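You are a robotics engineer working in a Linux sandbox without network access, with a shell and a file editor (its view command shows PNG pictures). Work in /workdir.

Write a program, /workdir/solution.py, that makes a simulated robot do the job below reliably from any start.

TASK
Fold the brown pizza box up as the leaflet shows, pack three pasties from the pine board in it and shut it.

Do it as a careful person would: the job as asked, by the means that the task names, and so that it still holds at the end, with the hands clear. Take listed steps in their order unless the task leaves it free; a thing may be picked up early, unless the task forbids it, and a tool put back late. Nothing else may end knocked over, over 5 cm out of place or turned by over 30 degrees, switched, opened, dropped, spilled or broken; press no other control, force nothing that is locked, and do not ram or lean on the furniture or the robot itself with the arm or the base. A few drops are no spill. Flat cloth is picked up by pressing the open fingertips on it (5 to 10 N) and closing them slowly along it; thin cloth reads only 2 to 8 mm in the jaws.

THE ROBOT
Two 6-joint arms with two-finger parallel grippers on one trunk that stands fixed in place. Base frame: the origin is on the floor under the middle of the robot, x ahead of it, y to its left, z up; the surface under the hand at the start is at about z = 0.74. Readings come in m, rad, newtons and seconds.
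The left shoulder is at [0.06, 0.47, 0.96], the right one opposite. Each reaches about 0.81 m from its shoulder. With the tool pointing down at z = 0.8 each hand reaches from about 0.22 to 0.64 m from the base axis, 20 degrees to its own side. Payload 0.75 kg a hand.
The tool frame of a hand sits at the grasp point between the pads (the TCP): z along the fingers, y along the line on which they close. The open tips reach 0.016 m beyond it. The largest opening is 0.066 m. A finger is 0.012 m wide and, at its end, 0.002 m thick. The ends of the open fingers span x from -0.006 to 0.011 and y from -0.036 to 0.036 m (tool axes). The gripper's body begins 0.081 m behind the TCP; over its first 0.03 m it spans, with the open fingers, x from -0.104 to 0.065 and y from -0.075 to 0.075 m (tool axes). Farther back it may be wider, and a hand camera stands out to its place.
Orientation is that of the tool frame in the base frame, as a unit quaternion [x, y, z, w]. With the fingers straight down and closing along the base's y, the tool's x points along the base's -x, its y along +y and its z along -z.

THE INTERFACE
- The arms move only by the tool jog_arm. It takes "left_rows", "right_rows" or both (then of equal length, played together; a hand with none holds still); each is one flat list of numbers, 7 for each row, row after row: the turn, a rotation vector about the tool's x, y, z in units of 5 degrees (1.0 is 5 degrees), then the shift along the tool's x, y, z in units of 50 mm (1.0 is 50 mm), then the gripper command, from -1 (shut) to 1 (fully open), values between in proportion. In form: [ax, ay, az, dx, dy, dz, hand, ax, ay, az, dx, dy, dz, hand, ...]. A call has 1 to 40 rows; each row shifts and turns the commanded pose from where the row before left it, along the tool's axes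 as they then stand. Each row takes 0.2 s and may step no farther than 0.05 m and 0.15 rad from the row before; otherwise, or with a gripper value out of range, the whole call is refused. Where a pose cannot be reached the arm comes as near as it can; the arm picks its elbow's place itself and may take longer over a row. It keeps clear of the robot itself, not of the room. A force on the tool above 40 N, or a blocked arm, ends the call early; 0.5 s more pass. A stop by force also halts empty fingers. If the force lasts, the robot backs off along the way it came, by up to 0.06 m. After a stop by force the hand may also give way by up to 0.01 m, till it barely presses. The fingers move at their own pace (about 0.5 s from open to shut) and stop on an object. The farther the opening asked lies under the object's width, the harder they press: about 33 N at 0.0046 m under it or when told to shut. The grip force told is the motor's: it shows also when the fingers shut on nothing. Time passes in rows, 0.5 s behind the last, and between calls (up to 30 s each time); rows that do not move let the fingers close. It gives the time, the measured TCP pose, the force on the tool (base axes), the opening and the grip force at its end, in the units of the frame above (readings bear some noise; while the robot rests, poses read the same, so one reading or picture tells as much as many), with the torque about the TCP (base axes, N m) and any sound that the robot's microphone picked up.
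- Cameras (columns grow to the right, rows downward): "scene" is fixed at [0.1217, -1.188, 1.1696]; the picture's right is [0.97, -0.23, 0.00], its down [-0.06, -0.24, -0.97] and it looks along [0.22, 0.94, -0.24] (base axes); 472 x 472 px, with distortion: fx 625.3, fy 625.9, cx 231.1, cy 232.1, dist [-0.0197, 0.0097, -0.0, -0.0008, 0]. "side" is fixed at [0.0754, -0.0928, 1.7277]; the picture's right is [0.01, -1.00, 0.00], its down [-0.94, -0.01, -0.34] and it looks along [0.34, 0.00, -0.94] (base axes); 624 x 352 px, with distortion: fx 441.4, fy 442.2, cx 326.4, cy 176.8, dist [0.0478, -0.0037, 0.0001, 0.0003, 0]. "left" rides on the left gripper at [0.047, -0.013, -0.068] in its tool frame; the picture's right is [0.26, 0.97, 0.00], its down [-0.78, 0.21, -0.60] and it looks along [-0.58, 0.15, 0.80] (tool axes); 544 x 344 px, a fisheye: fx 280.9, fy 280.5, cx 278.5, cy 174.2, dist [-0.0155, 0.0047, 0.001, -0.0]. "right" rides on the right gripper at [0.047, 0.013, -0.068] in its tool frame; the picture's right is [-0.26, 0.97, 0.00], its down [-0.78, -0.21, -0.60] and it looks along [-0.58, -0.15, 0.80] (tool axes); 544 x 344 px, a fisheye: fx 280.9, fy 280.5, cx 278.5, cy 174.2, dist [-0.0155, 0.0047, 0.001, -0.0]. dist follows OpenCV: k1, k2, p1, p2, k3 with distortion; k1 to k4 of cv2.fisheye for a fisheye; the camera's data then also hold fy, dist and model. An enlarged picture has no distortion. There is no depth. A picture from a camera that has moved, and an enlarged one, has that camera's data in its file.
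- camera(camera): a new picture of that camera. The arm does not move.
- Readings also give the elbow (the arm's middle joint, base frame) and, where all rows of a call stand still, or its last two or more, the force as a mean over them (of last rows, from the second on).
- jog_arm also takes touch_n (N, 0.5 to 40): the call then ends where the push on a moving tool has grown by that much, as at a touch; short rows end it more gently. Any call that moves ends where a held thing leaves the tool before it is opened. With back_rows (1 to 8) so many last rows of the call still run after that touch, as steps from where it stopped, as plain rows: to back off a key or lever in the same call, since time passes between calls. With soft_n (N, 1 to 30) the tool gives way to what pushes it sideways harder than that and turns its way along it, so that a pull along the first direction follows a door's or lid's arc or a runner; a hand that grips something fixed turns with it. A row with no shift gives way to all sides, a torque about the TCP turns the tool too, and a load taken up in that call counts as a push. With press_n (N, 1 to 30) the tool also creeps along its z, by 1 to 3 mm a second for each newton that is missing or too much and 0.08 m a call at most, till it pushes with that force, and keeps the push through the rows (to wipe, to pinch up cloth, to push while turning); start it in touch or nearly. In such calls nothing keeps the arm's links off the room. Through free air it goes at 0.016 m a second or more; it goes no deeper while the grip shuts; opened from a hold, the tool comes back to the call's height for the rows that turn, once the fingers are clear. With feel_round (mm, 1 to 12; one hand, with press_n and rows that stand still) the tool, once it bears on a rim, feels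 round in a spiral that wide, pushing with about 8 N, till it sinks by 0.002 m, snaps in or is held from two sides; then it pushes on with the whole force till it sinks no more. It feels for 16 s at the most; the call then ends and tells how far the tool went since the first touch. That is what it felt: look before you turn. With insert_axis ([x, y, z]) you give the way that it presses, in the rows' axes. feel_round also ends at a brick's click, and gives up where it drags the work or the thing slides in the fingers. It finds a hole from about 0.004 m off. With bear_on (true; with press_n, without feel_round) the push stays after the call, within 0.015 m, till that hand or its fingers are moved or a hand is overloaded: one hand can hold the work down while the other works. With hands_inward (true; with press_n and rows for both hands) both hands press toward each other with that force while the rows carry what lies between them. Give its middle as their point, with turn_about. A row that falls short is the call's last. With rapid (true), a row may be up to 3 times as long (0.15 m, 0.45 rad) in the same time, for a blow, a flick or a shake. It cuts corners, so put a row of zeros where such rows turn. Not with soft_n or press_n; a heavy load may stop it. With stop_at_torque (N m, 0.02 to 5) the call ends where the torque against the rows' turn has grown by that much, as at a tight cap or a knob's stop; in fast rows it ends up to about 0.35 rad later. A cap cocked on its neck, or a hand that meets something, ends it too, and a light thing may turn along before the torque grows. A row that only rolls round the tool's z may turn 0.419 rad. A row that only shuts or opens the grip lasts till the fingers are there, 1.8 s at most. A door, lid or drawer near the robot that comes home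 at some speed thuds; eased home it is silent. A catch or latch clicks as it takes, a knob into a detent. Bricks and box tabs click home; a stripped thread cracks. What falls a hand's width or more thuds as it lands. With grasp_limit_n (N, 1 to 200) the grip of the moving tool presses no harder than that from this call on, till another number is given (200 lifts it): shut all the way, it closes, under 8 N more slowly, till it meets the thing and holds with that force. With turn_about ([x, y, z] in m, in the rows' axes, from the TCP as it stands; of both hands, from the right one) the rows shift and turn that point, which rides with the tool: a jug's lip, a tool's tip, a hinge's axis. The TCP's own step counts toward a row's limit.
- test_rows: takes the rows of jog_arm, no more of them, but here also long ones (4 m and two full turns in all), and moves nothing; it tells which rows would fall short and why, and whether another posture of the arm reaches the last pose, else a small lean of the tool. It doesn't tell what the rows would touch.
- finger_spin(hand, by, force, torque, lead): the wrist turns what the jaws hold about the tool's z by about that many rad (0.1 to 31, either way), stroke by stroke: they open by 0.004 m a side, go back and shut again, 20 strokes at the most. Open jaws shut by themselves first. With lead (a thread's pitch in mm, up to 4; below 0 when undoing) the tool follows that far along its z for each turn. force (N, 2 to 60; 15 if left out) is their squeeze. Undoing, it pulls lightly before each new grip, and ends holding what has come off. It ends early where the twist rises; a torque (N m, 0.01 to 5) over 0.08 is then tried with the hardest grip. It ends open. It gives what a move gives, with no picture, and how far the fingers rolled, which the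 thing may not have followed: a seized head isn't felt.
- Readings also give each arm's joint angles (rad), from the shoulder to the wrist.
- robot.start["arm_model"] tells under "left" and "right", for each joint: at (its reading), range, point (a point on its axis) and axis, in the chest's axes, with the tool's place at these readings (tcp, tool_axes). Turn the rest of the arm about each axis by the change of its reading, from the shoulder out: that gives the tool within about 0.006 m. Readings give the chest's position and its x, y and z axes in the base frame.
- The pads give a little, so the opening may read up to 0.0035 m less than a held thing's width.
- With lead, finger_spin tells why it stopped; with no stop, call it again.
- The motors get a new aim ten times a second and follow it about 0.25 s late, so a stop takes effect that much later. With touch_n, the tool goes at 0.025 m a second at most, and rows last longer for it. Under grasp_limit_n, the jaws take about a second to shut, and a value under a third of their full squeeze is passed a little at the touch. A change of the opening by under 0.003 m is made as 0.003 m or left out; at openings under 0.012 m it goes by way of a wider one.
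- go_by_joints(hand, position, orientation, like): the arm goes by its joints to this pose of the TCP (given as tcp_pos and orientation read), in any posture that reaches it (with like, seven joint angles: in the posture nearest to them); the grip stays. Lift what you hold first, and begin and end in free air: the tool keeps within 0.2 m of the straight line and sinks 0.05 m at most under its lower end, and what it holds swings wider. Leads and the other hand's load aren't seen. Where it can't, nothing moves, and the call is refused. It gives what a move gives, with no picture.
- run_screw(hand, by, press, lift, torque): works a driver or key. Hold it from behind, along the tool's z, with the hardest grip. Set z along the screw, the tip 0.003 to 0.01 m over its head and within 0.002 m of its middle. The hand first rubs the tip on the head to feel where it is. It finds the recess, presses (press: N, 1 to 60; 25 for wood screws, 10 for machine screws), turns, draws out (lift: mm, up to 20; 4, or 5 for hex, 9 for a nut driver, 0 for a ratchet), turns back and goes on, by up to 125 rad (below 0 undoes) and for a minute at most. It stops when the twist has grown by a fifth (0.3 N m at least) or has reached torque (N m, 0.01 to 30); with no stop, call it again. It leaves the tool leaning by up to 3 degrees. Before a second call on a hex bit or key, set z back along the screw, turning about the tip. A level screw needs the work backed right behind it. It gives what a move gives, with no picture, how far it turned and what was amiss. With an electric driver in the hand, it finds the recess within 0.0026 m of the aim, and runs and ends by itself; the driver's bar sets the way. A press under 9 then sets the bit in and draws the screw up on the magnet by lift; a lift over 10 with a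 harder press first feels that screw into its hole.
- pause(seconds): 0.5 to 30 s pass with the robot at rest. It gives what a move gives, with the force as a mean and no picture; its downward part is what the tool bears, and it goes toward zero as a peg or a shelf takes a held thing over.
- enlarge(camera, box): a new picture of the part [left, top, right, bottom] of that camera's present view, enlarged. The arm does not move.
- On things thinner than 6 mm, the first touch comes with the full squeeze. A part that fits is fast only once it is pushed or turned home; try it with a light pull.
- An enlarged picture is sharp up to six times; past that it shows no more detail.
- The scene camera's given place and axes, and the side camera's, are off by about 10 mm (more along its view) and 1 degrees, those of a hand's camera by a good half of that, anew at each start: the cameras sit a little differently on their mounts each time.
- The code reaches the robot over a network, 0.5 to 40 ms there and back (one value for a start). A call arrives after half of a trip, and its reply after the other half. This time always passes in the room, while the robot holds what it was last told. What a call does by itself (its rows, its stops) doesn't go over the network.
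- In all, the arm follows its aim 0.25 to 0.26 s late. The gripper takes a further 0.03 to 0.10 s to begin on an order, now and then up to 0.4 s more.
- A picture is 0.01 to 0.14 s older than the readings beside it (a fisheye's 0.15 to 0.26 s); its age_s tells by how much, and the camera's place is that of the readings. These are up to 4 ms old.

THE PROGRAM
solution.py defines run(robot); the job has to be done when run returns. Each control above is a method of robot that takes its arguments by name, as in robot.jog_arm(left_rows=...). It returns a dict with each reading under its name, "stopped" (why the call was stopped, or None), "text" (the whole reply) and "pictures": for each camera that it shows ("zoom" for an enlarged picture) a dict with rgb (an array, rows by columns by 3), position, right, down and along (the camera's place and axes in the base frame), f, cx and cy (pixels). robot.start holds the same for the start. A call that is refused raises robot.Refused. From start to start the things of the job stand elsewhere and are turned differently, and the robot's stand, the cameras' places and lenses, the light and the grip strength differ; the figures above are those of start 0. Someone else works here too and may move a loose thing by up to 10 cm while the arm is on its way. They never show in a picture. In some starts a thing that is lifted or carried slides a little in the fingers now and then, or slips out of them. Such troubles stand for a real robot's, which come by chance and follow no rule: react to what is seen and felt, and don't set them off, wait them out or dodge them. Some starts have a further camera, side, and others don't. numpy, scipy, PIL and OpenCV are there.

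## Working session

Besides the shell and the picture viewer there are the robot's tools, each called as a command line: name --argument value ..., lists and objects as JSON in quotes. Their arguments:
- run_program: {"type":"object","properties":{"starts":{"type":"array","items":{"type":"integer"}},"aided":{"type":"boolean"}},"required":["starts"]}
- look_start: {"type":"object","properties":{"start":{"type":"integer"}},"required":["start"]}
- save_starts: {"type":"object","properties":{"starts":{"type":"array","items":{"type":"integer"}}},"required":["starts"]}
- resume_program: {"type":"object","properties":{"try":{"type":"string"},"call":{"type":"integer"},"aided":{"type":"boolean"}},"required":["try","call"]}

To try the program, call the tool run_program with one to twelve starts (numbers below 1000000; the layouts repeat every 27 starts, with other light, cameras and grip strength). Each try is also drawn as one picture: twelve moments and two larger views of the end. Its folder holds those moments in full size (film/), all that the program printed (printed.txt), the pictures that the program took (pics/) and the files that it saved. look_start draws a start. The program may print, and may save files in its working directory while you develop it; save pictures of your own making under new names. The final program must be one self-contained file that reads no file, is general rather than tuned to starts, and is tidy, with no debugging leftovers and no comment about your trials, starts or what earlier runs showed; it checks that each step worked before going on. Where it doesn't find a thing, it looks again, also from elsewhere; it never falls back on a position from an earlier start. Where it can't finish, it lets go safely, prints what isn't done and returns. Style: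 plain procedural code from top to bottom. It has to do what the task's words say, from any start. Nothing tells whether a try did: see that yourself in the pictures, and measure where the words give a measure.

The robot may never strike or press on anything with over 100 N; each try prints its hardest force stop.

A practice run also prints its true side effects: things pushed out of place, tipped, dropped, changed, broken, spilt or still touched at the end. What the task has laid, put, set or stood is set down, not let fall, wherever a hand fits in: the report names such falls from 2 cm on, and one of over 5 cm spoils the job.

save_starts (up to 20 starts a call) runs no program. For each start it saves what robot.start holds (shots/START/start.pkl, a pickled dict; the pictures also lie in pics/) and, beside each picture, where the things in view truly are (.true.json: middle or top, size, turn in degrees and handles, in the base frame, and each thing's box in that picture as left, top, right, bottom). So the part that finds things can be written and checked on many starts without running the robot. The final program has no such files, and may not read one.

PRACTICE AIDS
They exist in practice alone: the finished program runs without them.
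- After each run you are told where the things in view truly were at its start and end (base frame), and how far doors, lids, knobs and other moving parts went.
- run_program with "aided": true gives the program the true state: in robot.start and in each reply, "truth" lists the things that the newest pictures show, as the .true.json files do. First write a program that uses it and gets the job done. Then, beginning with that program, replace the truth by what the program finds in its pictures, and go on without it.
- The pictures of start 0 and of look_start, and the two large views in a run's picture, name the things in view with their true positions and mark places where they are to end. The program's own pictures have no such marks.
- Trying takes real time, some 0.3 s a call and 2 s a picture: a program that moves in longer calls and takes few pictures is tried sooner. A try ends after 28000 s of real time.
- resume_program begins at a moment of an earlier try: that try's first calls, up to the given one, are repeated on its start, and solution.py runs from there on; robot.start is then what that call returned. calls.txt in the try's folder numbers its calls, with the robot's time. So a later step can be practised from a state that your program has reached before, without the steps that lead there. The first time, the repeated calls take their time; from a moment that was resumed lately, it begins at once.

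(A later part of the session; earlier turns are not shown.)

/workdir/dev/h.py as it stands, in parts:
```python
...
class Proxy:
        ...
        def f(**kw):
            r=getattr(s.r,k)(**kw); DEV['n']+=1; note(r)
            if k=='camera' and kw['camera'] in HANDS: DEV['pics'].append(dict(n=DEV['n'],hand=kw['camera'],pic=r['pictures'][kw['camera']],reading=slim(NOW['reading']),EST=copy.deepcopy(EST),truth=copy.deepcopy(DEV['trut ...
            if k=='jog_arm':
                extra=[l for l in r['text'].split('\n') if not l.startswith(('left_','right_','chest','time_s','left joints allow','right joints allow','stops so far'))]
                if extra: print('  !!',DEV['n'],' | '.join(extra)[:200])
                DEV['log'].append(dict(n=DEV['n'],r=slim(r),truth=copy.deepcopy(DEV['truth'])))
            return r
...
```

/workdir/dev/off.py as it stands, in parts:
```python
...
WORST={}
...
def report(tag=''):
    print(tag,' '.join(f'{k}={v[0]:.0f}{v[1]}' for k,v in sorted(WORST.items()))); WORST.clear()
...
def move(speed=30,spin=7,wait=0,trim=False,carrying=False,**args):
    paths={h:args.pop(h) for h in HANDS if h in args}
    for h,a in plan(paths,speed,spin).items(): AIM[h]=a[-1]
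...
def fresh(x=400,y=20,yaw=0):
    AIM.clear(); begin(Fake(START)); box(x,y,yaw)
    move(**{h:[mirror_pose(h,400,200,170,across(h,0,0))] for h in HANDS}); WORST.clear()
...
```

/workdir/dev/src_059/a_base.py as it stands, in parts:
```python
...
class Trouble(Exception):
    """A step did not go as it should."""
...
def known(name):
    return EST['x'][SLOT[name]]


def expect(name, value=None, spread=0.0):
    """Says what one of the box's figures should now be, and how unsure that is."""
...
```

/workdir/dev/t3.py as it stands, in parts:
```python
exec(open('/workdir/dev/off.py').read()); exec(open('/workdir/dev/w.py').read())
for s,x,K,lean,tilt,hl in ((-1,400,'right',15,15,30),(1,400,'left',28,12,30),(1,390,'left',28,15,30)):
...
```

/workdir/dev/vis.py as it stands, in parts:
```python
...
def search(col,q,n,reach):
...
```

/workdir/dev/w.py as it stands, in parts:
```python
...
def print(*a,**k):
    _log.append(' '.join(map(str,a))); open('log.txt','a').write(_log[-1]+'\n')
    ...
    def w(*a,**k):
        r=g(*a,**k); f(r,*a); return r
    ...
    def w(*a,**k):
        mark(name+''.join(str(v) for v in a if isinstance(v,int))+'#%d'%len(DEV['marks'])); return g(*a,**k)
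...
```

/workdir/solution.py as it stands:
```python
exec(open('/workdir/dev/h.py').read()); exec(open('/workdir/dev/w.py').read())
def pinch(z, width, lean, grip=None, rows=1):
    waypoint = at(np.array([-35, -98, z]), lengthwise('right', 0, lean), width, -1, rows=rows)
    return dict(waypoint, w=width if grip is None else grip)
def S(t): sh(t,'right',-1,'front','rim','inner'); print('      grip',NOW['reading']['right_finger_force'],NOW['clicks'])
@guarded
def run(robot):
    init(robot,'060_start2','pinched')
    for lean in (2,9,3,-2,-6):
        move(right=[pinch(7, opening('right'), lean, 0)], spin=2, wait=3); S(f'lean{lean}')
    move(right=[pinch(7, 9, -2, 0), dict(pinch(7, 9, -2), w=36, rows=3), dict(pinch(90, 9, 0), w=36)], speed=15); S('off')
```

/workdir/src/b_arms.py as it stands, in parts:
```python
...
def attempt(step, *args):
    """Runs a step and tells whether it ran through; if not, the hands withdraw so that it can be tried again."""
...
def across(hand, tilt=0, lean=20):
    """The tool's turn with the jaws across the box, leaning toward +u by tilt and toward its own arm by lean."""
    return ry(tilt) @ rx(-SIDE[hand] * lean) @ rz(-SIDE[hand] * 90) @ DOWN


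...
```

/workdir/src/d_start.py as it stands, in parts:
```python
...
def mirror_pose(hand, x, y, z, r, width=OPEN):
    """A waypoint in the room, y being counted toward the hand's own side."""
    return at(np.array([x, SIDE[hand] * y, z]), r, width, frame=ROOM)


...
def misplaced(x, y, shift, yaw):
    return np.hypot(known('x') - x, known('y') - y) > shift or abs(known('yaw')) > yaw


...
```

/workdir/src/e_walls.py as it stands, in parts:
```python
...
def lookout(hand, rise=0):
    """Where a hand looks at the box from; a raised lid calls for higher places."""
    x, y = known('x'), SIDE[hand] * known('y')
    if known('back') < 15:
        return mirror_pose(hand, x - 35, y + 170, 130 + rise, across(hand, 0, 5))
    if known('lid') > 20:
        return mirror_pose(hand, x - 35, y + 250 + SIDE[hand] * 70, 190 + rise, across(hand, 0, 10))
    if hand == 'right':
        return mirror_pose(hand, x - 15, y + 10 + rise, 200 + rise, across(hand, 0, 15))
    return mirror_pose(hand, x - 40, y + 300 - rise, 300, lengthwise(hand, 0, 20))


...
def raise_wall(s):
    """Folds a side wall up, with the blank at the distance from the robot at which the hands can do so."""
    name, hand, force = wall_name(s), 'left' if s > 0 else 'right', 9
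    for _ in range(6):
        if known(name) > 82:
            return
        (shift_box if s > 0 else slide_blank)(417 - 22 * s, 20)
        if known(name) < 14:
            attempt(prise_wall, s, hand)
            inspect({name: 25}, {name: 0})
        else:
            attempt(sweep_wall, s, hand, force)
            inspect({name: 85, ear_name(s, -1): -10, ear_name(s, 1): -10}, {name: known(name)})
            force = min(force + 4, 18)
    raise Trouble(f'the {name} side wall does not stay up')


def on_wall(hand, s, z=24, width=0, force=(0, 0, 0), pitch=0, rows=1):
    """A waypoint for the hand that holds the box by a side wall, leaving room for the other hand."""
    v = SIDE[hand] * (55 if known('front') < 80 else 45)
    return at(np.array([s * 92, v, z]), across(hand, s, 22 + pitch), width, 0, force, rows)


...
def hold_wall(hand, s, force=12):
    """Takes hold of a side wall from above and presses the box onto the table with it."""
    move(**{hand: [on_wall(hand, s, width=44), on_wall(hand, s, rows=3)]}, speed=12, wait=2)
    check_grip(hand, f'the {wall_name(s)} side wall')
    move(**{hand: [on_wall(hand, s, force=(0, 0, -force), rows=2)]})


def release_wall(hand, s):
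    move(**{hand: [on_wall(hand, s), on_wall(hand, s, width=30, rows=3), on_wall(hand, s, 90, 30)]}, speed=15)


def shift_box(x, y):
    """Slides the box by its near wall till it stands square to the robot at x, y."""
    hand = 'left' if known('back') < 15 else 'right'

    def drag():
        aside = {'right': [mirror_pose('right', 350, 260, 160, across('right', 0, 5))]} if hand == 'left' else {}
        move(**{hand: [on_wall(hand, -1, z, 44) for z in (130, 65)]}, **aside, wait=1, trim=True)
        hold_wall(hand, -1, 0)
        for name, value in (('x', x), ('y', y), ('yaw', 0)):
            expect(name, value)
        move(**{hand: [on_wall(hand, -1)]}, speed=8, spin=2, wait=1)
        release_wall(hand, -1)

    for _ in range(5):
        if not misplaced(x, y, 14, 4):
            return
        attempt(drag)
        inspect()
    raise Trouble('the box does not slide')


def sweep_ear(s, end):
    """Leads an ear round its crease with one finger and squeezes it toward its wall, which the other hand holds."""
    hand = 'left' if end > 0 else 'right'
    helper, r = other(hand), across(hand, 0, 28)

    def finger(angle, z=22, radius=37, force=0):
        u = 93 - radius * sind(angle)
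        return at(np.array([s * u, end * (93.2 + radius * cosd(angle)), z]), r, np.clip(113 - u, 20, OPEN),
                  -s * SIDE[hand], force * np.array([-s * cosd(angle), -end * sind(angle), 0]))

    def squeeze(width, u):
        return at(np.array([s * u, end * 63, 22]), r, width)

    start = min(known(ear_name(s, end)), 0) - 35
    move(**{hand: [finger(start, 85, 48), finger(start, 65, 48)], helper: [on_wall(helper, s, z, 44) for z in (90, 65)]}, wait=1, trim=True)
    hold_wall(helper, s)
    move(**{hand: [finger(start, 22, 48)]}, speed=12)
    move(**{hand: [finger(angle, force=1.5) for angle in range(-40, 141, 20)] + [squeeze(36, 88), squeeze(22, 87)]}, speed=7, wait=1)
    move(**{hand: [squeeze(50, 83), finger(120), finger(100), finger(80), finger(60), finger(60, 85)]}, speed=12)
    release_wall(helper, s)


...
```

```bash
cd /workdir; cat > dev/x.py <<'E'
exec(open('/workdir/dev/off.py').read())
def check_grip(*a): pass
def inspect(*a,**k):
    move(**{h:[lookout(h)] for h in HANDS})
def state(**k):
    for n,v in k.items(): expect(n.replace('_',' '),v)
def T(tag,x,y,st,f,*a,offs=((14,0,4),(10,10,4),(10,10,-4),(-14,0,-4),(-10,-10,4),(0,14,-4),(10,-10,-4))):
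    W={}
    for dx,dy,dw in offs:
        fresh(x+dx,y+dy,dw); state(**st); inspect(); WORST.clear()
        try: f(*a); inspect()
        except Trouble as t: print(tag,(dx,dy,dw),'TROUBLE',t)
        for k,v in WORST.items():
            if v[0]<W.get(k,(1e9,))[0]: W[k]=v
    WORST.update(W); report(tag)
import sys
k=int(sys.argv[1])
W_=dict(near=87,far=87); F_=dict(W_,front=90,rim=90,inner=90); B_=dict(F_,back=34)
if k==0:
    T('prise+',395,20,{},prise_wall,1,'left'); T('sweep+',395,20,{},sweep_wall,1,'left',9)
    for s in (1,-1):
        for e in (-1,1): T(f'ear{s}{e}',400,20,W_,sweep_ear,s,e)
if k==1:
    T('front',400,20,W_,close_front); T('front2',400,20,dict(W_,front=52,rim=52,inner=60),close_front); T('rim',400,20,F_,press_rim); T('lid',400,20,F_,raise_lid)
    T('shift',400,20,W_,shift_box,400,20,offs=((100,0,20),(-100,0,-20),(0,100,20),(0,-100,-20),(-70,-70,20)))
    T('shiftR',400,20,B_,shift_box,400,20,offs=((100,0,20),(-100,0,-20),(0,100,20),(0,-100,-20),(-70,-70,20)))
if k==2:
    for s in (1,-1): T(f'roll{s}',400,20,B_,roll_wing,s); T(f'sq{s}',400,20,B_,squeeze_wing,s)
    T('flap',400,20,B_,bend_flap); T('lead',380,-55,B_,lead_lid); T('tuck',380,-55,dict(F_,back=89,lid=60,flap=58),tuck_flap)
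E
for k in 0 1 2; do python dev/x.py $k > /tmp/o$k.txt 2>&1 & done; wait; cat /tmp/o?.txt; nproc
```

```text
prise+ hands=23 l limit=2j1 l q5=16 r limit=4j1 r q5=33 stand=149l table=27lcarr-1
sweep+ hands=42 l limit=2j1 l q5=49 r limit=20j1 r q5=28 stand=144r table=39rcam
ear1-1 hands=21 l limit=13j1 l q5=48 r limit=10j1 r q5=39 stand=153l table=59rcam
ear11 hands=21 l limit=15j1 l q5=39 r limit=5j1 r q5=50 stand=153r table=59lcam
ear-1-1 hands=21 l limit=38j1 l q5=24 r limit=34j1 r q5=15 stand=23r table=59rcam
ear-11 hands=21 l limit=38j1 l q5=16 r limit=34j1 r q5=26 stand=27l table=59lcam
front hands=29 l limit=38j1 l q5=20 r limit=18j1 r q5=25 stand=65l table=37rcarr-1
front2 hands=29 l limit=38j1 l q5=24 r limit=18j1 r q5=25 stand=65l table=42rcarr-1
rim hands=52 l limit=51j1 l q5=57 r limit=21j1 r q5=59 stand=153l table=115rcarr-1
lid hands=70 l limit=24j1 l q5=40 r limit=33j1 r q5=20 stand=62r table=37lcarr+1
shift hands=101 l limit=27j1 l q5=13 r limit=40j1 r q5=53 stand=0l table=70lcam
Traceback (most recent call last):
  File "/workdir/dev/x.py", line 26, in <module>
    T('shiftR',400,20,B_,shift_box,400,20,offs=((100,0,20),(-100,0,-20),(0,100,20),(0,-100,-20),(-70,-70,20)))
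    ~^^^^^^^^^^^^^^^^^^^^^^^^^^^^^^^^^^^^^^^^^^^^^^^^^^^^^^^^^^^^^^^^^^^^^^^^^^^^^^^^^^^^^^^^^^^^^^^^^^^^^^^^^
  File "/workdir/dev/x.py", line 10, in T
    fresh(x+dx,y+dy,dw); state(**st); inspect(); WORST.clear()
                                      ~~~~~~~^^
  File "/workdir/dev/x.py", line 4, in inspect
    move(**{h:[lookout(h)] for h in HANDS})
    ~~~~^^^^^^^^^^^^^^^^^^^^^^^^^^^^^^^^^^^
  File "<string>", line 55, in move
  File "<string>", line 52, in plan
  File "/workdir/src/b_arms.py", line 111, in plan
    raise Trouble(f'the {hand} hand cannot reach {np.round(p)}')
Trouble: the right hand cannot reach [473. -21. 952.]
roll1 l limit=12j1 l q5=39 r limit=8j1 r q5=42 stand=158r table=45rcarr-1
sq1 l limit=25j1 l q5=60 r limit=8j1 r q5=42 stand=158r table=45rcarr-1
roll-1 l limit=10j2 l q5=26 r limit=8j1 r q5=42 stand=37l table=45rcarr-1
sq-1 l limit=21j2 l q5=53 r limit=8j1 r q5=42 stand=52l table=45rcarr-1
flap hands=57 l limit=16j4 l q5=51 r limit=8j1 r q5=42 stand=158r table=45rcarr-1
lead l limit=29j1 l q5=27 r limit=34j1 r q5=36 stand=121l table=43lcarr+1
tuck hands=65 l limit=24j1 l q5=27 r limit=36j1 r q5=32 stand=131r table=46lcarr+1
2
```

```bash
cd /workdir; cat > dev/ed.py <<'E'
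def sub(f,a,b,n=1):
    s=open('/workdir/src/'+f).read(); assert s.count(a)==n,(f,a,s.count(a)); open('/workdir/src/'+f,'w').write(s.replace(a,b))
def cut(f,a,b,new):
    s=open('/workdir/src/'+f).read(); i=s.index(a); j=s.index(b,i) if b else len(s); open('/workdir/src/'+f,'w').write(s[:i]+new+s[j:]); return s[i:j]
E
python - <<'E'
exec(open('dev/ed.py').read())
sub('e_walls.py',"x, y = known('x'), SIDE[hand] * known('y')","x, y = np.clip(known('x'), 330, 435), max(SIDE[hand] * known('y'), -30)")
cut('e_walls.py','def shift_box','def sweep_ear','''def shift_box(x, y):
    """Slides the box by a side wall till it stands square to the robot at x, y."""
    hand = 'left' if known('back') < 15 else 'right'

    def drag(s):
        aside = {'right': [mirror_pose('right', 350, 260, 160, across('right', 0, 5))]} if hand == 'left' else {}
        move(**{hand: [on_wall(hand, s, z, 44) for z in (130, 65)]}, **aside, wait=1, trim=True)
        hold_wall(hand, s, 0)
        for name, value in (('x', x), ('y', y), ('yaw', 0)):
            expect(name, value)
        move(**{hand: [on_wall(hand, s)]}, speed=8, spin=2, wait=1)
        release_wall(hand, s)

    for _ in range(5):
        if not misplaced(x, y, 12, 4):
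            return
        attempt(drag, 1 if known('x') < 350 and known('far') > 75 else -1)
        inspect()
    raise Trouble('the box does not slide')


''')
sub('e_walls.py','417 - 22 * s','416 - 23 * s')
E
cat > dev/dev_solution.py <<'E'
exec(open('/workdir/dev/h.py').read()); exec(open('/workdir/dev/w.py').read())
E
cp dev/dev_solution.py solution.py; python dev/x.py 1 | tail -2
```

```text
shift hands=101 l limit=19j1 l q5=13 r limit=49j1 r q5=54 stand=54l table=70lcam
shiftR l limit=40j4 l q5=78 r limit=12j1 r q5=17 stand=57r table=70rcam
```

run_program --starts '[1,2,4,5]' --aided true

```text
start 1: the program ran to its end; ended at 408 s after 214 calls; force stops 0; side effects: none; picture: runs/062_start1/film.png
truly, at the start (base frame, m): brown pizza box middle [0.329, -0.002, 0.741], turned -23.0 degrees; pasty middle [0.537, -0.321, 0.764], turned -74.0 degrees; brown pizza box inside top [0.33, -0.001, 0.743], turned -23.0 degrees; pasty middle [0.381, -0.356, 0.764], turned -71.0 degrees; pasty middle [0.459, -0.338, 0.764], turned -82.0 degrees; brown pizza box left side middle [0.223, 0.044, 0.741], turned to 0.0 degrees (shut 90.0, open 0.0); brown pizza box front wall middle [0.281, -0.113, 0.741], turned to -0.0 degrees (shut 90.0, open 0.0); brown pizza box wall top middle [0.27, -0.138, 0.741], turned to -0.0 degrees (shut 90.0, open 0.0); brown pizza box left front ear middle [0.175, -0.069, 0.741], turned to -0.0 degrees (shut 90.0, open 0.0); brown pizza box inner wall middle [0.26, -0.163, 0.741], turned to 0.0 degrees (shut 90.0, open 0.0); brown pizza box right side middle [0.435, -0.048, 0.741], turned to 0.0 degrees (shut 90.0, open 0.0); brown pizza box back wall middle [0.377, 0.109, 0.741], turned to -0.0 degrees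 (shut 90.0, open 0.0); brown pizza box left back ear middle [0.271, 0.154, 0.741], turned to 0.0 degrees (shut 90.0, open 0.0); brown pizza box right front ear middle [0.387, -0.16, 0.741], turned to -0.0 degrees (shut 90.0, open 0.0); brown pizza box right back ear middle [0.483, 0.062, 0.741], turned to 0.0 degrees (shut 90.0, open 0.0); pine board middle [0.459, -0.338, 0.746], turned -77.0 degrees
truly, at the end (base frame, m): brown pizza box middle [0.391, 0.018, 0.741], turned 0.0 degrees; pasty middle [0.537, -0.321, 0.764], turned -74.0 degrees; brown pizza box inside top [0.391, 0.02, 0.743], turned 0.0 degrees; pasty middle [0.381, -0.356, 0.764], turned -71.0 degrees; pasty middle [0.459, -0.338, 0.764], turned -82.0 degrees; brown pizza box lid flap middle [0.392, 0.295, 0.901], turned to 1.3 degrees (shut 90.0, open 0.0); brown pizza box wall top middle [0.391, -0.075, 0.79], turned to 86.8 degrees (shut 90.0, open 0.0); brown pizza box lid middle [0.392, 0.223, 0.817], turned to 41.2 degrees (shut 90.0, open 0.0); brown pizza box left lid wing middle [0.286, 0.225, 0.82], turned to 0.4 degrees (shut 90.0, open 0.0); brown pizza box inner wall middle [0.391, -0.071, 0.766], turned to 92.3 degrees (shut 90.0, open 0.0); brown pizza box front wall middle [0.391, -0.078, 0.766], turned to 89.4 degrees (shut 90.0, open 0.0); brown pizza box left front ear middle [0.328, -0.075, 0.766], turned to 89.6 degrees (shut 90.0, open 0.0); brown pizza box right front ear middle [0.454, -0.075, 0.766], turned to 89.6 degrees (shut 90.0, open 0.0); brown pizza box left side middle [0.299, 0.019, 0.766], turned to 89.2 degrees (shut 90.0, open 0.0); brown pizza box right lid wing middle [0.497, 0.224, 0.82], turned to 0.3 degrees (shut 90.0, open 0.0); brown pizza box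 right side middle [0.483, 0.018, 0.766], turned to 89.0 degrees (shut 90.0, open 0.0)
truly, parts that move: brown pizza box left side turns from 90 (shut) to 0 (open) degrees: 0 at the start, 0 to 147.5 on the way, 89.2 at the end; brown pizza box front wall turns from 90 (shut) to 0 (open) degrees: -0 at the start, -0 to 90.5 on the way, 89.4 at the end; brown pizza box wall top turns from 90 (shut) to 0 (open) degrees: -0 at the start, -0 to 98 on the way, 86.8 at the end; brown pizza box left front ear turns from 90 (shut) to 0 (open) degrees: -0 at the start, -29.6 to 152.6 on the way, 89.6 at the end; brown pizza box inner wall turns from 90 (shut) to 0 (open) degrees: 0 at the start, 0 to 110.1 on the way, 92.3 at the end; brown pizza box right side turns from 90 (shut) to 0 (open) degrees: 0 at the start, 0 to 141.3 on the way, 89 at the end; brown pizza box back wall turns from 90 (shut) to 0 (open) degrees: -0 at the start, -0.2 to 7.9 on the way, 7.9 at the end; brown pizza box left back ear turns from 90 (shut) to 0 (open) degrees: 0 at the start, -30.3 to 154.8 on the way, 83 at the end
Stopped, because the box was not recognised. Not done: raise the back wall and the lid; fold the wings and the flap; pack the pasties; shut the box
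[end: call 214, 408 s]
   true fr=89 ri=87 in=92 ba=8 li=41 ne=89 nfe=90 nbe=83 fa=89 ffe=90 fbe=81 box 391,18,0 est 392.9,20.3,0.2

start 2: the program ran to its end; ended at 699 s after 348 calls; force stops 0; side effects: none; picture: runs/062_start2/film.png
truly, at the start (base frame, m): brown pizza box middle [0.353, 0.025, 0.741], turned -19.0 degrees; pasty middle [0.472, -0.351, 0.764], turned -101.0 degrees; brown pizza box inside top [0.354, 0.027, 0.743], turned -19.0 degrees; pasty middle [0.317, -0.312, 0.764], turned -98.0 degrees; pasty middle [0.395, -0.332, 0.764], turned -109.0 degrees; brown pizza box front wall middle [0.313, -0.089, 0.741], turned to -0.0 degrees (shut 90.0, open 0.0); brown pizza box left side middle [0.244, 0.064, 0.741], turned to 0.0 degrees (shut 90.0, open 0.0); brown pizza box left front ear middle [0.203, -0.052, 0.741], turned to -0.0 degrees (shut 90.0, open 0.0); brown pizza box wall top middle [0.304, -0.114, 0.741], turned to -0.0 degrees (shut 90.0, open 0.0); pine board middle [0.395, -0.332, 0.746], turned -104.0 degrees; brown pizza box inner wall middle [0.295, -0.14, 0.741], turned to 0.0 degrees (shut 90.0, open 0.0); brown pizza box right side middle [0.462, -0.013, 0.741], turned to 0.0 degrees (shut 90.0, open 0.0); brown pizza box right front ear middle [0.421, -0.129, 0.741], turned to -0.0 degrees (shut 90.0, open 0.0); brown pizza box back wall middle [0.393, 0.139, 0.741], turned to -0.0 degrees (shut 90.0, open 0.0); brown pizza box left back ear middle [0.284, 0.177, 0.741], turned to 0.0 degrees (shut 90.0, open 0.0); brown pizza box right back ear middle [0.502, 0.1, 0.741], turned to 0.0 degrees (shut 90.0, open 0.0)
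truly, at the end (base frame, m): brown pizza box middle [0.377, -0.059, 0.741], turned 0.0 degrees; pasty middle [0.346, -0.081, 0.755], turned -92.0 degrees; brown pizza box inside top [0.377, -0.057, 0.743], turned 0.0 degrees; pasty middle [0.41, -0.08, 0.755], turned -90.0 degrees; pasty middle [0.377, 0.002, 0.755], turned 179.0 degrees; brown pizza box wall top middle [0.378, -0.152, 0.79], turned to 88.7 degrees (shut 90.0, open 0.0); brown pizza box front wall middle [0.378, -0.156, 0.766], turned to 89.4 degrees (shut 90.0, open 0.0); brown pizza box inner wall middle [0.378, -0.149, 0.766], turned to 90.4 degrees (shut 90.0, open 0.0); brown pizza box lid flap middle [0.378, -0.144, 0.766], turned to 87.1 degrees (shut 90.0, open 0.0); brown pizza box left front ear middle [0.315, -0.153, 0.766], turned to 89.6 degrees (shut 90.0, open 0.0); brown pizza box right front ear middle [0.44, -0.152, 0.766], turned to 89.6 degrees (shut 90.0, open 0.0); brown pizza box lid middle [0.377, -0.053, 0.788], turned to 92.8 degrees (shut 90.0, open 0.0); brown pizza box left lid wing middle [0.294, -0.056, 0.769], turned to 100.4 degrees (shut 90.0, open 0.0); brown pizza box left side middle [0.285, -0.06, 0.766], turned to 89.3 degrees (shut 90.0, open 0.0); brown pizza box right lid wing middle [0.462, -0.055, 0.769], turned to 96.3 degrees (shut 90.0, open 0.0); pine board middle [0.393, -0.331, 0.746], turned -104.0 degrees
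truly, parts that move: brown pizza box front wall turns from 90 (shut) to 0 (open) degrees: -0 at the start, -0 to 90.6 on the way, 89.4 at the end; brown pizza box left side turns from 90 (shut) to 0 (open) degrees: 0 at the start, 0 to 145.9 on the way, 89.3 at the end; brown pizza box left front ear turns from 90 (shut) to 0 (open) degrees: -0 at the start, -27 to 153.7 on the way, 89.6 at the end; brown pizza box wall top turns from 90 (shut) to 0 (open) degrees: -0 at the start, -0.3 to 97 on the way, 88.7 at the end; brown pizza box inner wall turns from 90 (shut) to 0 (open) degrees: 0 at the start, -0.2 to 109.3 on the way, 90.4 at the end; brown pizza box right side turns from 90 (shut) to 0 (open) degrees: 0 at the start, 0 to 141.9 on the way, 89.3 at the end; brown pizza box right front ear turns from 90 (shut) to 0 (open) degrees: -0 at the start, -16 to 165 on the way, 89.6 at the end; brown pizza box back wall turns from 90 (shut) to 0 (open) degrees: -0 at the start, -0 to 90.5 on the way, 88.3 at the end
The box is folded, packed and shut.
[end: call 348, 699 s]
   true fr=89 ri=89 in=90 ba=88 li=93 fl=87 ne=89 nfe=90 nbe=90 nw=100 fa=89 ffe=90 fbe=90 fw=96 box 377,-59,0 est 379.2,-56.0,1.1

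start 4: the program ran to its end; ended at 653 s after 336 calls; force stops 0; side effects: none; picture: runs/062_start4/film.png
truly, at the start (base frame, m): brown pizza box middle [0.423, 0.022, 0.741], turned 19.0 degrees; pasty middle [0.529, -0.318, 0.764], turned -93.0 degrees; brown pizza box inside top [0.422, 0.024, 0.743], turned 19.0 degrees; pasty middle [0.45, -0.309, 0.764], turned -101.0 degrees; pasty middle [0.37, -0.301, 0.764], turned -90.0 degrees; brown pizza box left back ear middle [0.274, 0.098, 0.741], turned to 0.0 degrees (shut 90.0, open 0.0); pine board middle [0.45, -0.309, 0.746], turned -96.0 degrees; brown pizza box left side middle [0.314, -0.016, 0.741], turned to 0.0 degrees (shut 90.0, open 0.0); brown pizza box back wall middle [0.383, 0.136, 0.741], turned to -0.0 degrees (shut 90.0, open 0.0); brown pizza box left lid wing middle [0.244, 0.213, 0.741], turned to 0.0 degrees (shut 90.0, open 0.0); brown pizza box left front ear middle [0.354, -0.131, 0.741], turned to -0.0 degrees (shut 90.0, open 0.0); brown pizza box lid middle [0.345, 0.245, 0.741], turned to -0.0 degrees (shut 90.0, open 0.0); brown pizza box front wall middle [0.463, -0.092, 0.741], turned to -0.0 degrees (shut 90.0, open 0.0); brown pizza box right back ear middle [0.492, 0.174, 0.741], turned to 0.0 degrees (shut 90.0, open 0.0); brown pizza box inner wall middle [0.48, -0.143, 0.741], turned to 0.0 degrees (shut 90.0, open 0.0); brown pizza box right side middle [0.532, 0.06, 0.741], turned to 0.0 degrees (shut 90.0, open 0.0)
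truly, at the end (base frame, m): brown pizza box middle [0.377, -0.065, 0.741], turned -2.0 degrees; pasty middle [0.342, -0.09, 0.755], turned -93.0 degrees; brown pizza box inside top [0.377, -0.064, 0.743], turned -2.0 degrees; pasty middle [0.408, -0.092, 0.755], turned -92.0 degrees; pasty middle [0.379, -0.009, 0.755], turned 178.0 degrees; brown pizza box wall top middle [0.374, -0.159, 0.79], turned to 88.1 degrees (shut 90.0, open 0.0); brown pizza box lid flap middle [0.374, -0.151, 0.77], turned to 87.1 degrees (shut 90.0, open 0.0); brown pizza box front wall middle [0.374, -0.162, 0.766], turned to 89.4 degrees (shut 90.0, open 0.0); brown pizza box inner wall middle [0.374, -0.155, 0.766], turned to 91.0 degrees (shut 90.0, open 0.0); brown pizza box left front ear middle [0.311, -0.157, 0.766], turned to 89.6 degrees (shut 90.0, open 0.0); brown pizza box right front ear middle [0.436, -0.161, 0.766], turned to 89.6 degrees (shut 90.0, open 0.0); brown pizza box lid middle [0.377, -0.058, 0.789], turned to 92.6 degrees (shut 90.0, open 0.0); brown pizza box left lid wing middle [0.292, -0.059, 0.771], turned to 95.7 degrees (shut 90.0, open 0.0); brown pizza box left side middle [0.285, -0.062, 0.766], turned to 89.2 degrees (shut 90.0, open 0.0); brown pizza box right lid wing middle [0.462, -0.064, 0.771], turned to 95.8 degrees (shut 90.0, open 0.0); brown pizza box right side middle [0.469, -0.068, 0.766], turned to 89.2 degrees (shut 90.0, open 0.0)
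truly, parts that move: brown pizza box left back ear turns from 90 (shut) to 0 (open) degrees: 0 at the start, -28.3 to 160.2 on the way, 89.4 at the end; brown pizza box left side turns from 90 (shut) to 0 (open) degrees: 0 at the start, 0 to 146.9 on the way, 89.2 at the end; brown pizza box back wall turns from 90 (shut) to 0 (open) degrees: -0 at the start, -0 to 90.5 on the way, 87.4 at the end; brown pizza box left lid wing turns from 90 (shut) to 0 (open) degrees: 0 at the start, -0.1 to 172 on the way, 95.7 at the end; brown pizza box left front ear turns from 90 (shut) to 0 (open) degrees: -0 at the start, -27.9 to 152.2 on the way, 89.6 at the end; brown pizza box lid turns from 90 (shut) to 0 (open) degrees: -0 at the start, -2.1 to 92.6 on the way, 92.6 at the end; brown pizza box front wall turns from 90 (shut) to 0 (open) degrees: -0 at the start, -0 to 90.5 on the way, 89.4 at the end; brown pizza box right back ear turns from 90 (shut) to 0 (open) degrees: 0 at the start, -12.9 to 160 on the way, 89.5 at the end
The box is folded, packed and shut.
[end: call 336, 653 s]
   true fr=89 ri=88 in=91 ba=87 li=93 fl=87 ne=89 nfe=90 nbe=89 nw=96 fa=89 ffe=90 fbe=90 fw=96 box 377,-65,-2 est 376.2,-62.9,-0.9

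start 5: the program ran to its end; ended at 643 s after 325 calls; force stops 1, the hardest at 44 N; side effects: none; picture: runs/062_start5/film.png
truly, at the start (base frame, m): brown pizza box middle [0.423, 0.028, 0.741], turned 24.0 degrees; pasty middle [0.372, -0.309, 0.764], turned -108.0 degrees; brown pizza box inside top [0.422, 0.03, 0.743], turned 24.0 degrees; pasty middle [0.445, -0.341, 0.764], turned -119.0 degrees; pasty middle [0.519, -0.373, 0.764], turned -111.0 degrees; pine board middle [0.445, -0.341, 0.746], turned -114.0 degrees; brown pizza box left front ear middle [0.366, -0.13, 0.741], turned to -0.0 degrees (shut 90.0, open 0.0); brown pizza box inner wall middle [0.493, -0.132, 0.741], turned to 0.0 degrees (shut 90.0, open 0.0); brown pizza box wall top middle [0.482, -0.107, 0.741], turned to -0.0 degrees (shut 90.0, open 0.0); brown pizza box left side middle [0.317, -0.018, 0.741], turned to 0.0 degrees (shut 90.0, open 0.0); brown pizza box front wall middle [0.471, -0.082, 0.741], turned to -0.0 degrees (shut 90.0, open 0.0); brown pizza box left back ear middle [0.269, 0.092, 0.741], turned to 0.0 degrees (shut 90.0, open 0.0); brown pizza box back wall middle [0.374, 0.139, 0.741], turned to -0.0 degrees (shut 90.0, open 0.0); brown pizza box left lid wing middle [0.23, 0.206, 0.741], turned to 0.0 degrees (shut 90.0, open 0.0); brown pizza box right front ear middle [0.577, -0.038, 0.741], turned to -0.0 degrees (shut 90.0, open 0.0); brown pizza box lid middle [0.328, 0.245, 0.741], turned to 0.0 degrees (shut 90.0, open 0.0)
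truly, at the end (base frame, m): brown pizza box middle [0.383, -0.051, 0.741], turned 1.0 degrees; pasty middle [0.349, -0.076, 0.755], turned -90.0 degrees; brown pizza box inside top [0.383, -0.049, 0.743], turned 1.0 degrees; pasty middle [0.417, -0.075, 0.755], turned -90.0 degrees; pasty middle [0.381, 0.006, 0.755], turned 180.0 degrees; brown pizza box wall top middle [0.385, -0.145, 0.79], turned to 83.9 degrees (shut 90.0, open 0.0); brown pizza box front wall middle [0.385, -0.148, 0.766], turned to 89.4 degrees (shut 90.0, open 0.0); brown pizza box inner wall middle [0.385, -0.141, 0.767], turned to 95.2 degrees (shut 90.0, open 0.0); brown pizza box left front ear middle [0.322, -0.145, 0.766], turned to 89.6 degrees (shut 90.0, open 0.0); brown pizza box lid flap middle [0.382, 0.024, 0.964], turned to 64.0 degrees (shut 90.0, open 0.0); brown pizza box right front ear middle [0.448, -0.144, 0.766], turned to 89.6 degrees (shut 90.0, open 0.0); brown pizza box left side middle [0.291, -0.053, 0.766], turned to 88.9 degrees (shut 90.0, open 0.0); brown pizza box left lid wing middle [0.296, 0.039, 0.869], turned to 94.2 degrees (shut 90.0, open 0.0); brown pizza box lid middle [0.382, 0.059, 0.869], turned to 48.9 degrees (shut 90.0, open 0.0); brown pizza box right side middle [0.475, -0.05, 0.766], turned to 88.9 degrees (shut 90.0, open 0.0); pine board middle [0.443, -0.34, 0.746], turned -114.0 degrees
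truly, parts that move: brown pizza box left front ear turns from 90 (shut) to 0 (open) degrees: -0 at the start, -22.4 to 158.3 on the way, 89.6 at the end; brown pizza box inner wall turns from 90 (shut) to 0 (open) degrees: 0 at the start, 0 to 118.2 on the way, 95.2 at the end; brown pizza box wall top turns from 90 (shut) to 0 (open) degrees: -0 at the start, -0 to 93.5 on the way, 83.9 at the end; brown pizza box left side turns from 90 (shut) to 0 (open) degrees: 0 at the start, 0 to 144.8 on the way, 88.9 at the end; brown pizza box front wall turns from 90 (shut) to 0 (open) degrees: -0 at the start, -0 to 90.5 on the way, 89.4 at the end; brown pizza box left back ear turns from 90 (shut) to 0 (open) degrees: 0 at the start, -24.1 to 154.8 on the way, 87.6 at the end; brown pizza box back wall turns from 90 (shut) to 0 (open) degrees: -0 at the start, -0.1 to 90.5 on the way, 66.3 at the end; brown pizza box left lid wing turns from 90 (shut) to 0 (open) degrees: 0 at the start, -0.2 to 170.8 on the way, 94.2 at the end
Stopped, because the lid does not stay shut. Not done: shut the box
[end: call 325, 642 s]
   true fr=89 ri=84 in=95 ba=66 li=49 fl=64 ne=89 nfe=90 nbe=88 nw=94 fa=89 ffe=90 fbe=88 fw=95 box 383,-51,1 est 383.8,-48.2,0.8
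```

```bash
cd /workdir; cat > dev/sl.py <<'E'
# short log: sl.py run [first mark regex]
import sys,re,glob
for d in sorted(glob.glob(f'/workdir/runs/{sys.argv[1]}*')):
    print('==',d.split('/')[-1]); t=open(d+'/log.txt').read()
    if len(sys.argv)>2:
        m=re.search(sys.argv[2],t); t=t[t.rfind('\n',0,m.start())+1:] if m else ''
    last={}
    for l in t.split('\n'):
        if l.startswith('   true'):
            now=dict(re.findall(r'(\w+)=(-?\d+)',l)); l='  T '+' '.join(f'{k}={v}' for k,v in now.items() if abs(int(v)-int(last.get(k,0)))>2)+l[l.index(' box'):]; last=now
        if l.startswith('   sees'): l=l[:l.index('true')]
        l=re.sub(r'\[(\S+)#(\d+): call (\d+), \d+ s\]',r'[\1#\2 \3]',l).replace(', ',',').replace('     est',' E')
        print(l[:170],end='\n' if not l.startswith('[') or ' T ' in l else ' ')
E
python dev/sl.py 062_start1 fold_sides; python dev/sl.py 062_start5 'close_front'
```

```text
== 062_start1
[fold_sides#1 15]   T  box 378,18,-16 est 379.9,19.1,-16.2
 E 21  [(234,1),(170,3)]
  T  box 413,25,-8 est 415.2,27.2,-8.3
 E 27  [(242,2),(174,4)]
  T  box 441,14,2 est 443.5,15.4,1.4
 E 33  [(230,1),(176,5)]
   slid 33 box 441,14,2 est 443.5,15.4,1.4 []
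[prise_wall-1#2 33]   T ne=23 box 443,13,2 est 445.8,14.2,1.5
 E 47  near=20 [(184,8),(248,0),(184,7),(248,0)]
  T  box 436,25,-1 est 438.9,25.9,-1.3
 E 53  [(241,2),(166,7)]
   slid 53 box 436,25,-1 est 438.9,25.9,-1.3 []
[sweep_wall-19#3 53]   T ne=87 nfe=-13 nbe=-14 box 438,24,-1 est 439.4,25.1,-1.0
 E 63  near=88 near back ear=-14 near front ear=-13 [(213,5),(261,5),(139,58),(206,50)]
  T  box 393,21,0 est 394.6,22.2,0.1
 E 71  [(208,11),(251,1)]
[prise_wall1#4 71]   T fa=21 box 383,16,5 est 384.6,17.0,5.2
 E 85  far=19 [(204,18),(247,1),(204,18),(247,1)]
  T  box 393,19,1 est 394.4,19.6,0.7
 E 93  [(209,8),(255,1)]
[sweep_wall19#5 93]   T fa=84 box 392,20,1 est 393.8,20.3,1.3
 E 103  far=84 far back ear=-2 far front ear=-2 [(211,20),(241,2),(182,37),(224,23)]
[fold_ears#6 103] [sweep_ear1-1#7 103]   T ffe=88 box 389,20,1 est 390.7,20.6,1.1
 E 113  far front ear=83 [(187,14),(239,2),(183,35),(229,18)]
[sweep_ear-1-1#8 113]   T nfe=82 box 388,20,1 est 389.7,20.4,1.1
 E 123  near front ear=82 [(167,2),(257,1),(166,30),(234,21)]
[sweep_ear11#9 123]   T fbe=81 box 390,20,1 est 391.4,21.2,1.0
 E 133  far back ear=82 [(168,4),(251,2),(158,16),(245,4)]
[sweep_ear-11#10 133]   !! 137 left hand out of reach,approached as far as the arm can: row 4 (row 4: the arm would meet the robot's body; short by 0.004 m and 0.0 rad)
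sweep_ear: a pose was out of reach
  !! 138 left hand out of reach,approached as far as the arm can: row 1 (row 1: the arm would meet the robot's body; short by 0.01 m and 0.017 rad)
Withdrawing: a pose was out of reach
  T  box 390,20,1 est 391.9,20.7,1.0
 E 146  near back ear=-14 [(165,14),(238,0),(178,1),(245,1)]
[sweep_ear-11#11 146]   T nbe=83 box 390,20,1 est 392.8,21.2,1.1
 E 156  near back ear=82 [(161,1),(250,0),(161,21),(251,3)]
[fold_front#12 156] [close_front#13 156]   !! 166 stopped in row 30 (right hand): the held thing left the tool; the commanded pose is now the measured one
[lock_front#14 167]   !! 181 heard: click,click
  T fr=90 ri=79 in=100 nfe=90 fa=89 box 389,21,0 est 393.0,21.1,0.3
 E 186  front=89 inner=90 rim=90 [(169,3),(214,4),(203,31),(208,12),(103,59),(210,14),(103,57),(275,54),(136,3),(153,58)]
[press_rim#15 186]   T ri=87 in=92 box 389,20,0 est 392.9,20.3,0.2
 E 192  front=89 inner=90 rim=90 [(170,2),(218,2),(155,30),(211,12)]
[fold_back#16 192] [raise_lid#17 192]   T ba=8 li=41 box 391,18,0 est 392.9,20.3,0.2
 E 205 FAILED back=36 [(138,42),(54,33),(128,64),(70,21)]
  T  box 391,18,0 est 392.9,20.3,0.2
 E 205 FAILED back=36 [(43,227),(138,42),(44,226),(128,64)]
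  T  box 391,18,0 est 392.9,20.3,0.2
 E 208 FAILED back=36 [(131,43),(56,48),(134,81),(112,6)]
  T  box 391,18,0 est 392.9,20.3,0.2
 E 208 FAILED back=36 [(44,151),(131,43),(60,211),(134,81)]
Stopped,because the box was not recognised. Not done: raise the back wall and the lid; fold the wings and the flap; pack the pasties; shut the box
[end: call 214,408 s]   T  box 391,18,0 est 392.9,20.3,0.2
[(537,-321,764,-74,0),(381,-356,764,-71,0),(459,-338,764,-82,0)] 
== 062_start5
[close_front#12 137] [lock_front#13 147]   !! 153 heard: click,click
  T fr=90 ri=78 in=101 ne=89 nfe=90 nbe=82 fa=89 ffe=90 fbe=84 box 398,23,2 est 400.6,25.2,2.2
 E 158  front=89 inner=90 rim=90 [(152,6),(231,0),(190,41),(213,26),(79,62),(208,26),(83,49),(269,51),(128,6),(162,67)]
[press_rim#14 158]   T ri=84 in=95 box 398,23,2 est 400.7,24.7,2.3
 E 164  front=90 inner=90 rim=90 [(146,2),(222,0),(139,37),(212,13)]
[fold_back#15 164] [raise_lid#16 164]   T ba=37 box 401,20,1 est 400.1,23.7,1.0
 E 177  back=39 [(184,1),(71,4),(160,31),(66,11)]
[fold_wings_and_flap#17 177] [roll_wing-1#18 177]   T nw=126 box 403,22,2 est 403.1,24.2,1.2
 E 186  near wing=74 [(195,1),(72,5)]
[roll_wing1#19 186]   T fw=128 box 402,24,3 est 402.9,27.5,2.2
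 E 195  far wing=68 [(185,1),(69,3)]
[squeeze_wing-1#20 195]   T ba=33 nw=171 box 402,24,2 est 403.0,27.6,2.1
 E 203  near wing=96 [(188,2),(85,4)]
[squeeze_wing1#21 203]   T fw=172 box 402,24,3 est 403.4,28.6,2.7
 E 211  far wing=96 [(189,2),(84,1)]
[bend_flap#22 211]   T fl=64 nw=96 fw=96 box 403,27,3 est 404.8,31.3,3.0
 E 220  flap=63 [(210,1),(93,1)]
[pack#23 220]   T  box 377,-59,0 est 379.0,-53.1,-0.4
 E 228  [(205,2),(112,2)]
   sees 230 [] 
[carry_pasty#24 230]    sees 232 [(376,-307,72,94,45,3260),(448,-339,62,94,48,3474),(519,-370,70,95,46,3397)] 
   sees 234 [(374,-308,73,91,46,3188),(446,-337,64,92,47,2790),(520,-369,65,96,47,3492)] 
   felt 238 13.5 [-0.7,-1.1,9.1] [  -3.9 -255.8   13.7]
   felt 247 3.5 [-0.6,-2.1,6.1] [-33.2 -27.6   6. ]
  T  box 377,-59,0 est 380.0,-52.5,-0.4
 E 251  [(188,3),(112,2)]
   sees 253 [(348,-79,92,87,41,2850)] 
[carry_pasty#25 253]    sees 255 [(448,-338,62,94,47,3476),(519,-369,70,95,46,3377)] 
   sees 257 [(446,-339,62,92,47,3262),(521,-369,75,94,48,2684)] 
   felt 261 13.5 [-1.8,-0.9,6.2] [  65.7 -286.5   14.7]
   felt 270 3.5 [-1.8,-2.4,6.8] [ 33.6 -27.8   6.9]
  T  box 379,-58,0 est 381.1,-52.3,-0.3
 E 274  [(188,3),(109,7)]
   sees 276 [(349,-79,91,87,42,2880),(414,-80,91,88,44,3075)] 
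[carry_pasty#26 276]    sees 278 [(518,-368,70,96,46,3350)] 
   sees 280 [(519,-371,70,93,46,3273)] 
   felt 283 15.0 [0.2,0.5,5.4] [ 139.3 -315.4   15.9]
   felt 290 6.5 [-3.5,-4.0,5.6] [-0.3 53.8  7.8]
  T  box 379,-58,0 est 380.9,-51.6,-0.2
 E 294  [(201,3),(116,6)]
   sees 296 [(349,-79,90,87,42,2936),(381,0,0,89,51,3582),(414,-78,92,90,44,3114)] 
[shut#27 297] [lead_lid#28 297]   T ba=90 li=60 nbe=90 fbe=90 box 378,-60,0 est 379.6,-57.7,0.2
 E 303  back=87 flap=58 lid=64 [(176,35),(186,56),(228,5),(239,0)]
[tuck_flap#29 303]   !! 310 stopped in row 4 (right hand): the force on the tool passed its limit at 44 N (the readings are from after the stop); the commanded pose is now the measured one
close_lid: stopped in row 4 (right hand): the force on the tool passed its limit at 44 N (the readings are from after the stop); the commanded pose is now the measured on
  T ba=66 li=49 box 383,-51,1 est 383.8,-48.2,0.8
 E 319  back=51 flap=55 lid=49 [(153,31),(177,22),(181,29),(178,51),(158,2),(162,0),(159,3),(140,61)]
Stopped,because the lid does not stay shut. Not done: shut the box
[end: call 325,642 s]   T  box 383,-51,1 est 383.8,-48.2,0.8
[(349,-76,755,-90,0),(417,-75,755,-90,0),(381,6,755,180,0)] 
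```

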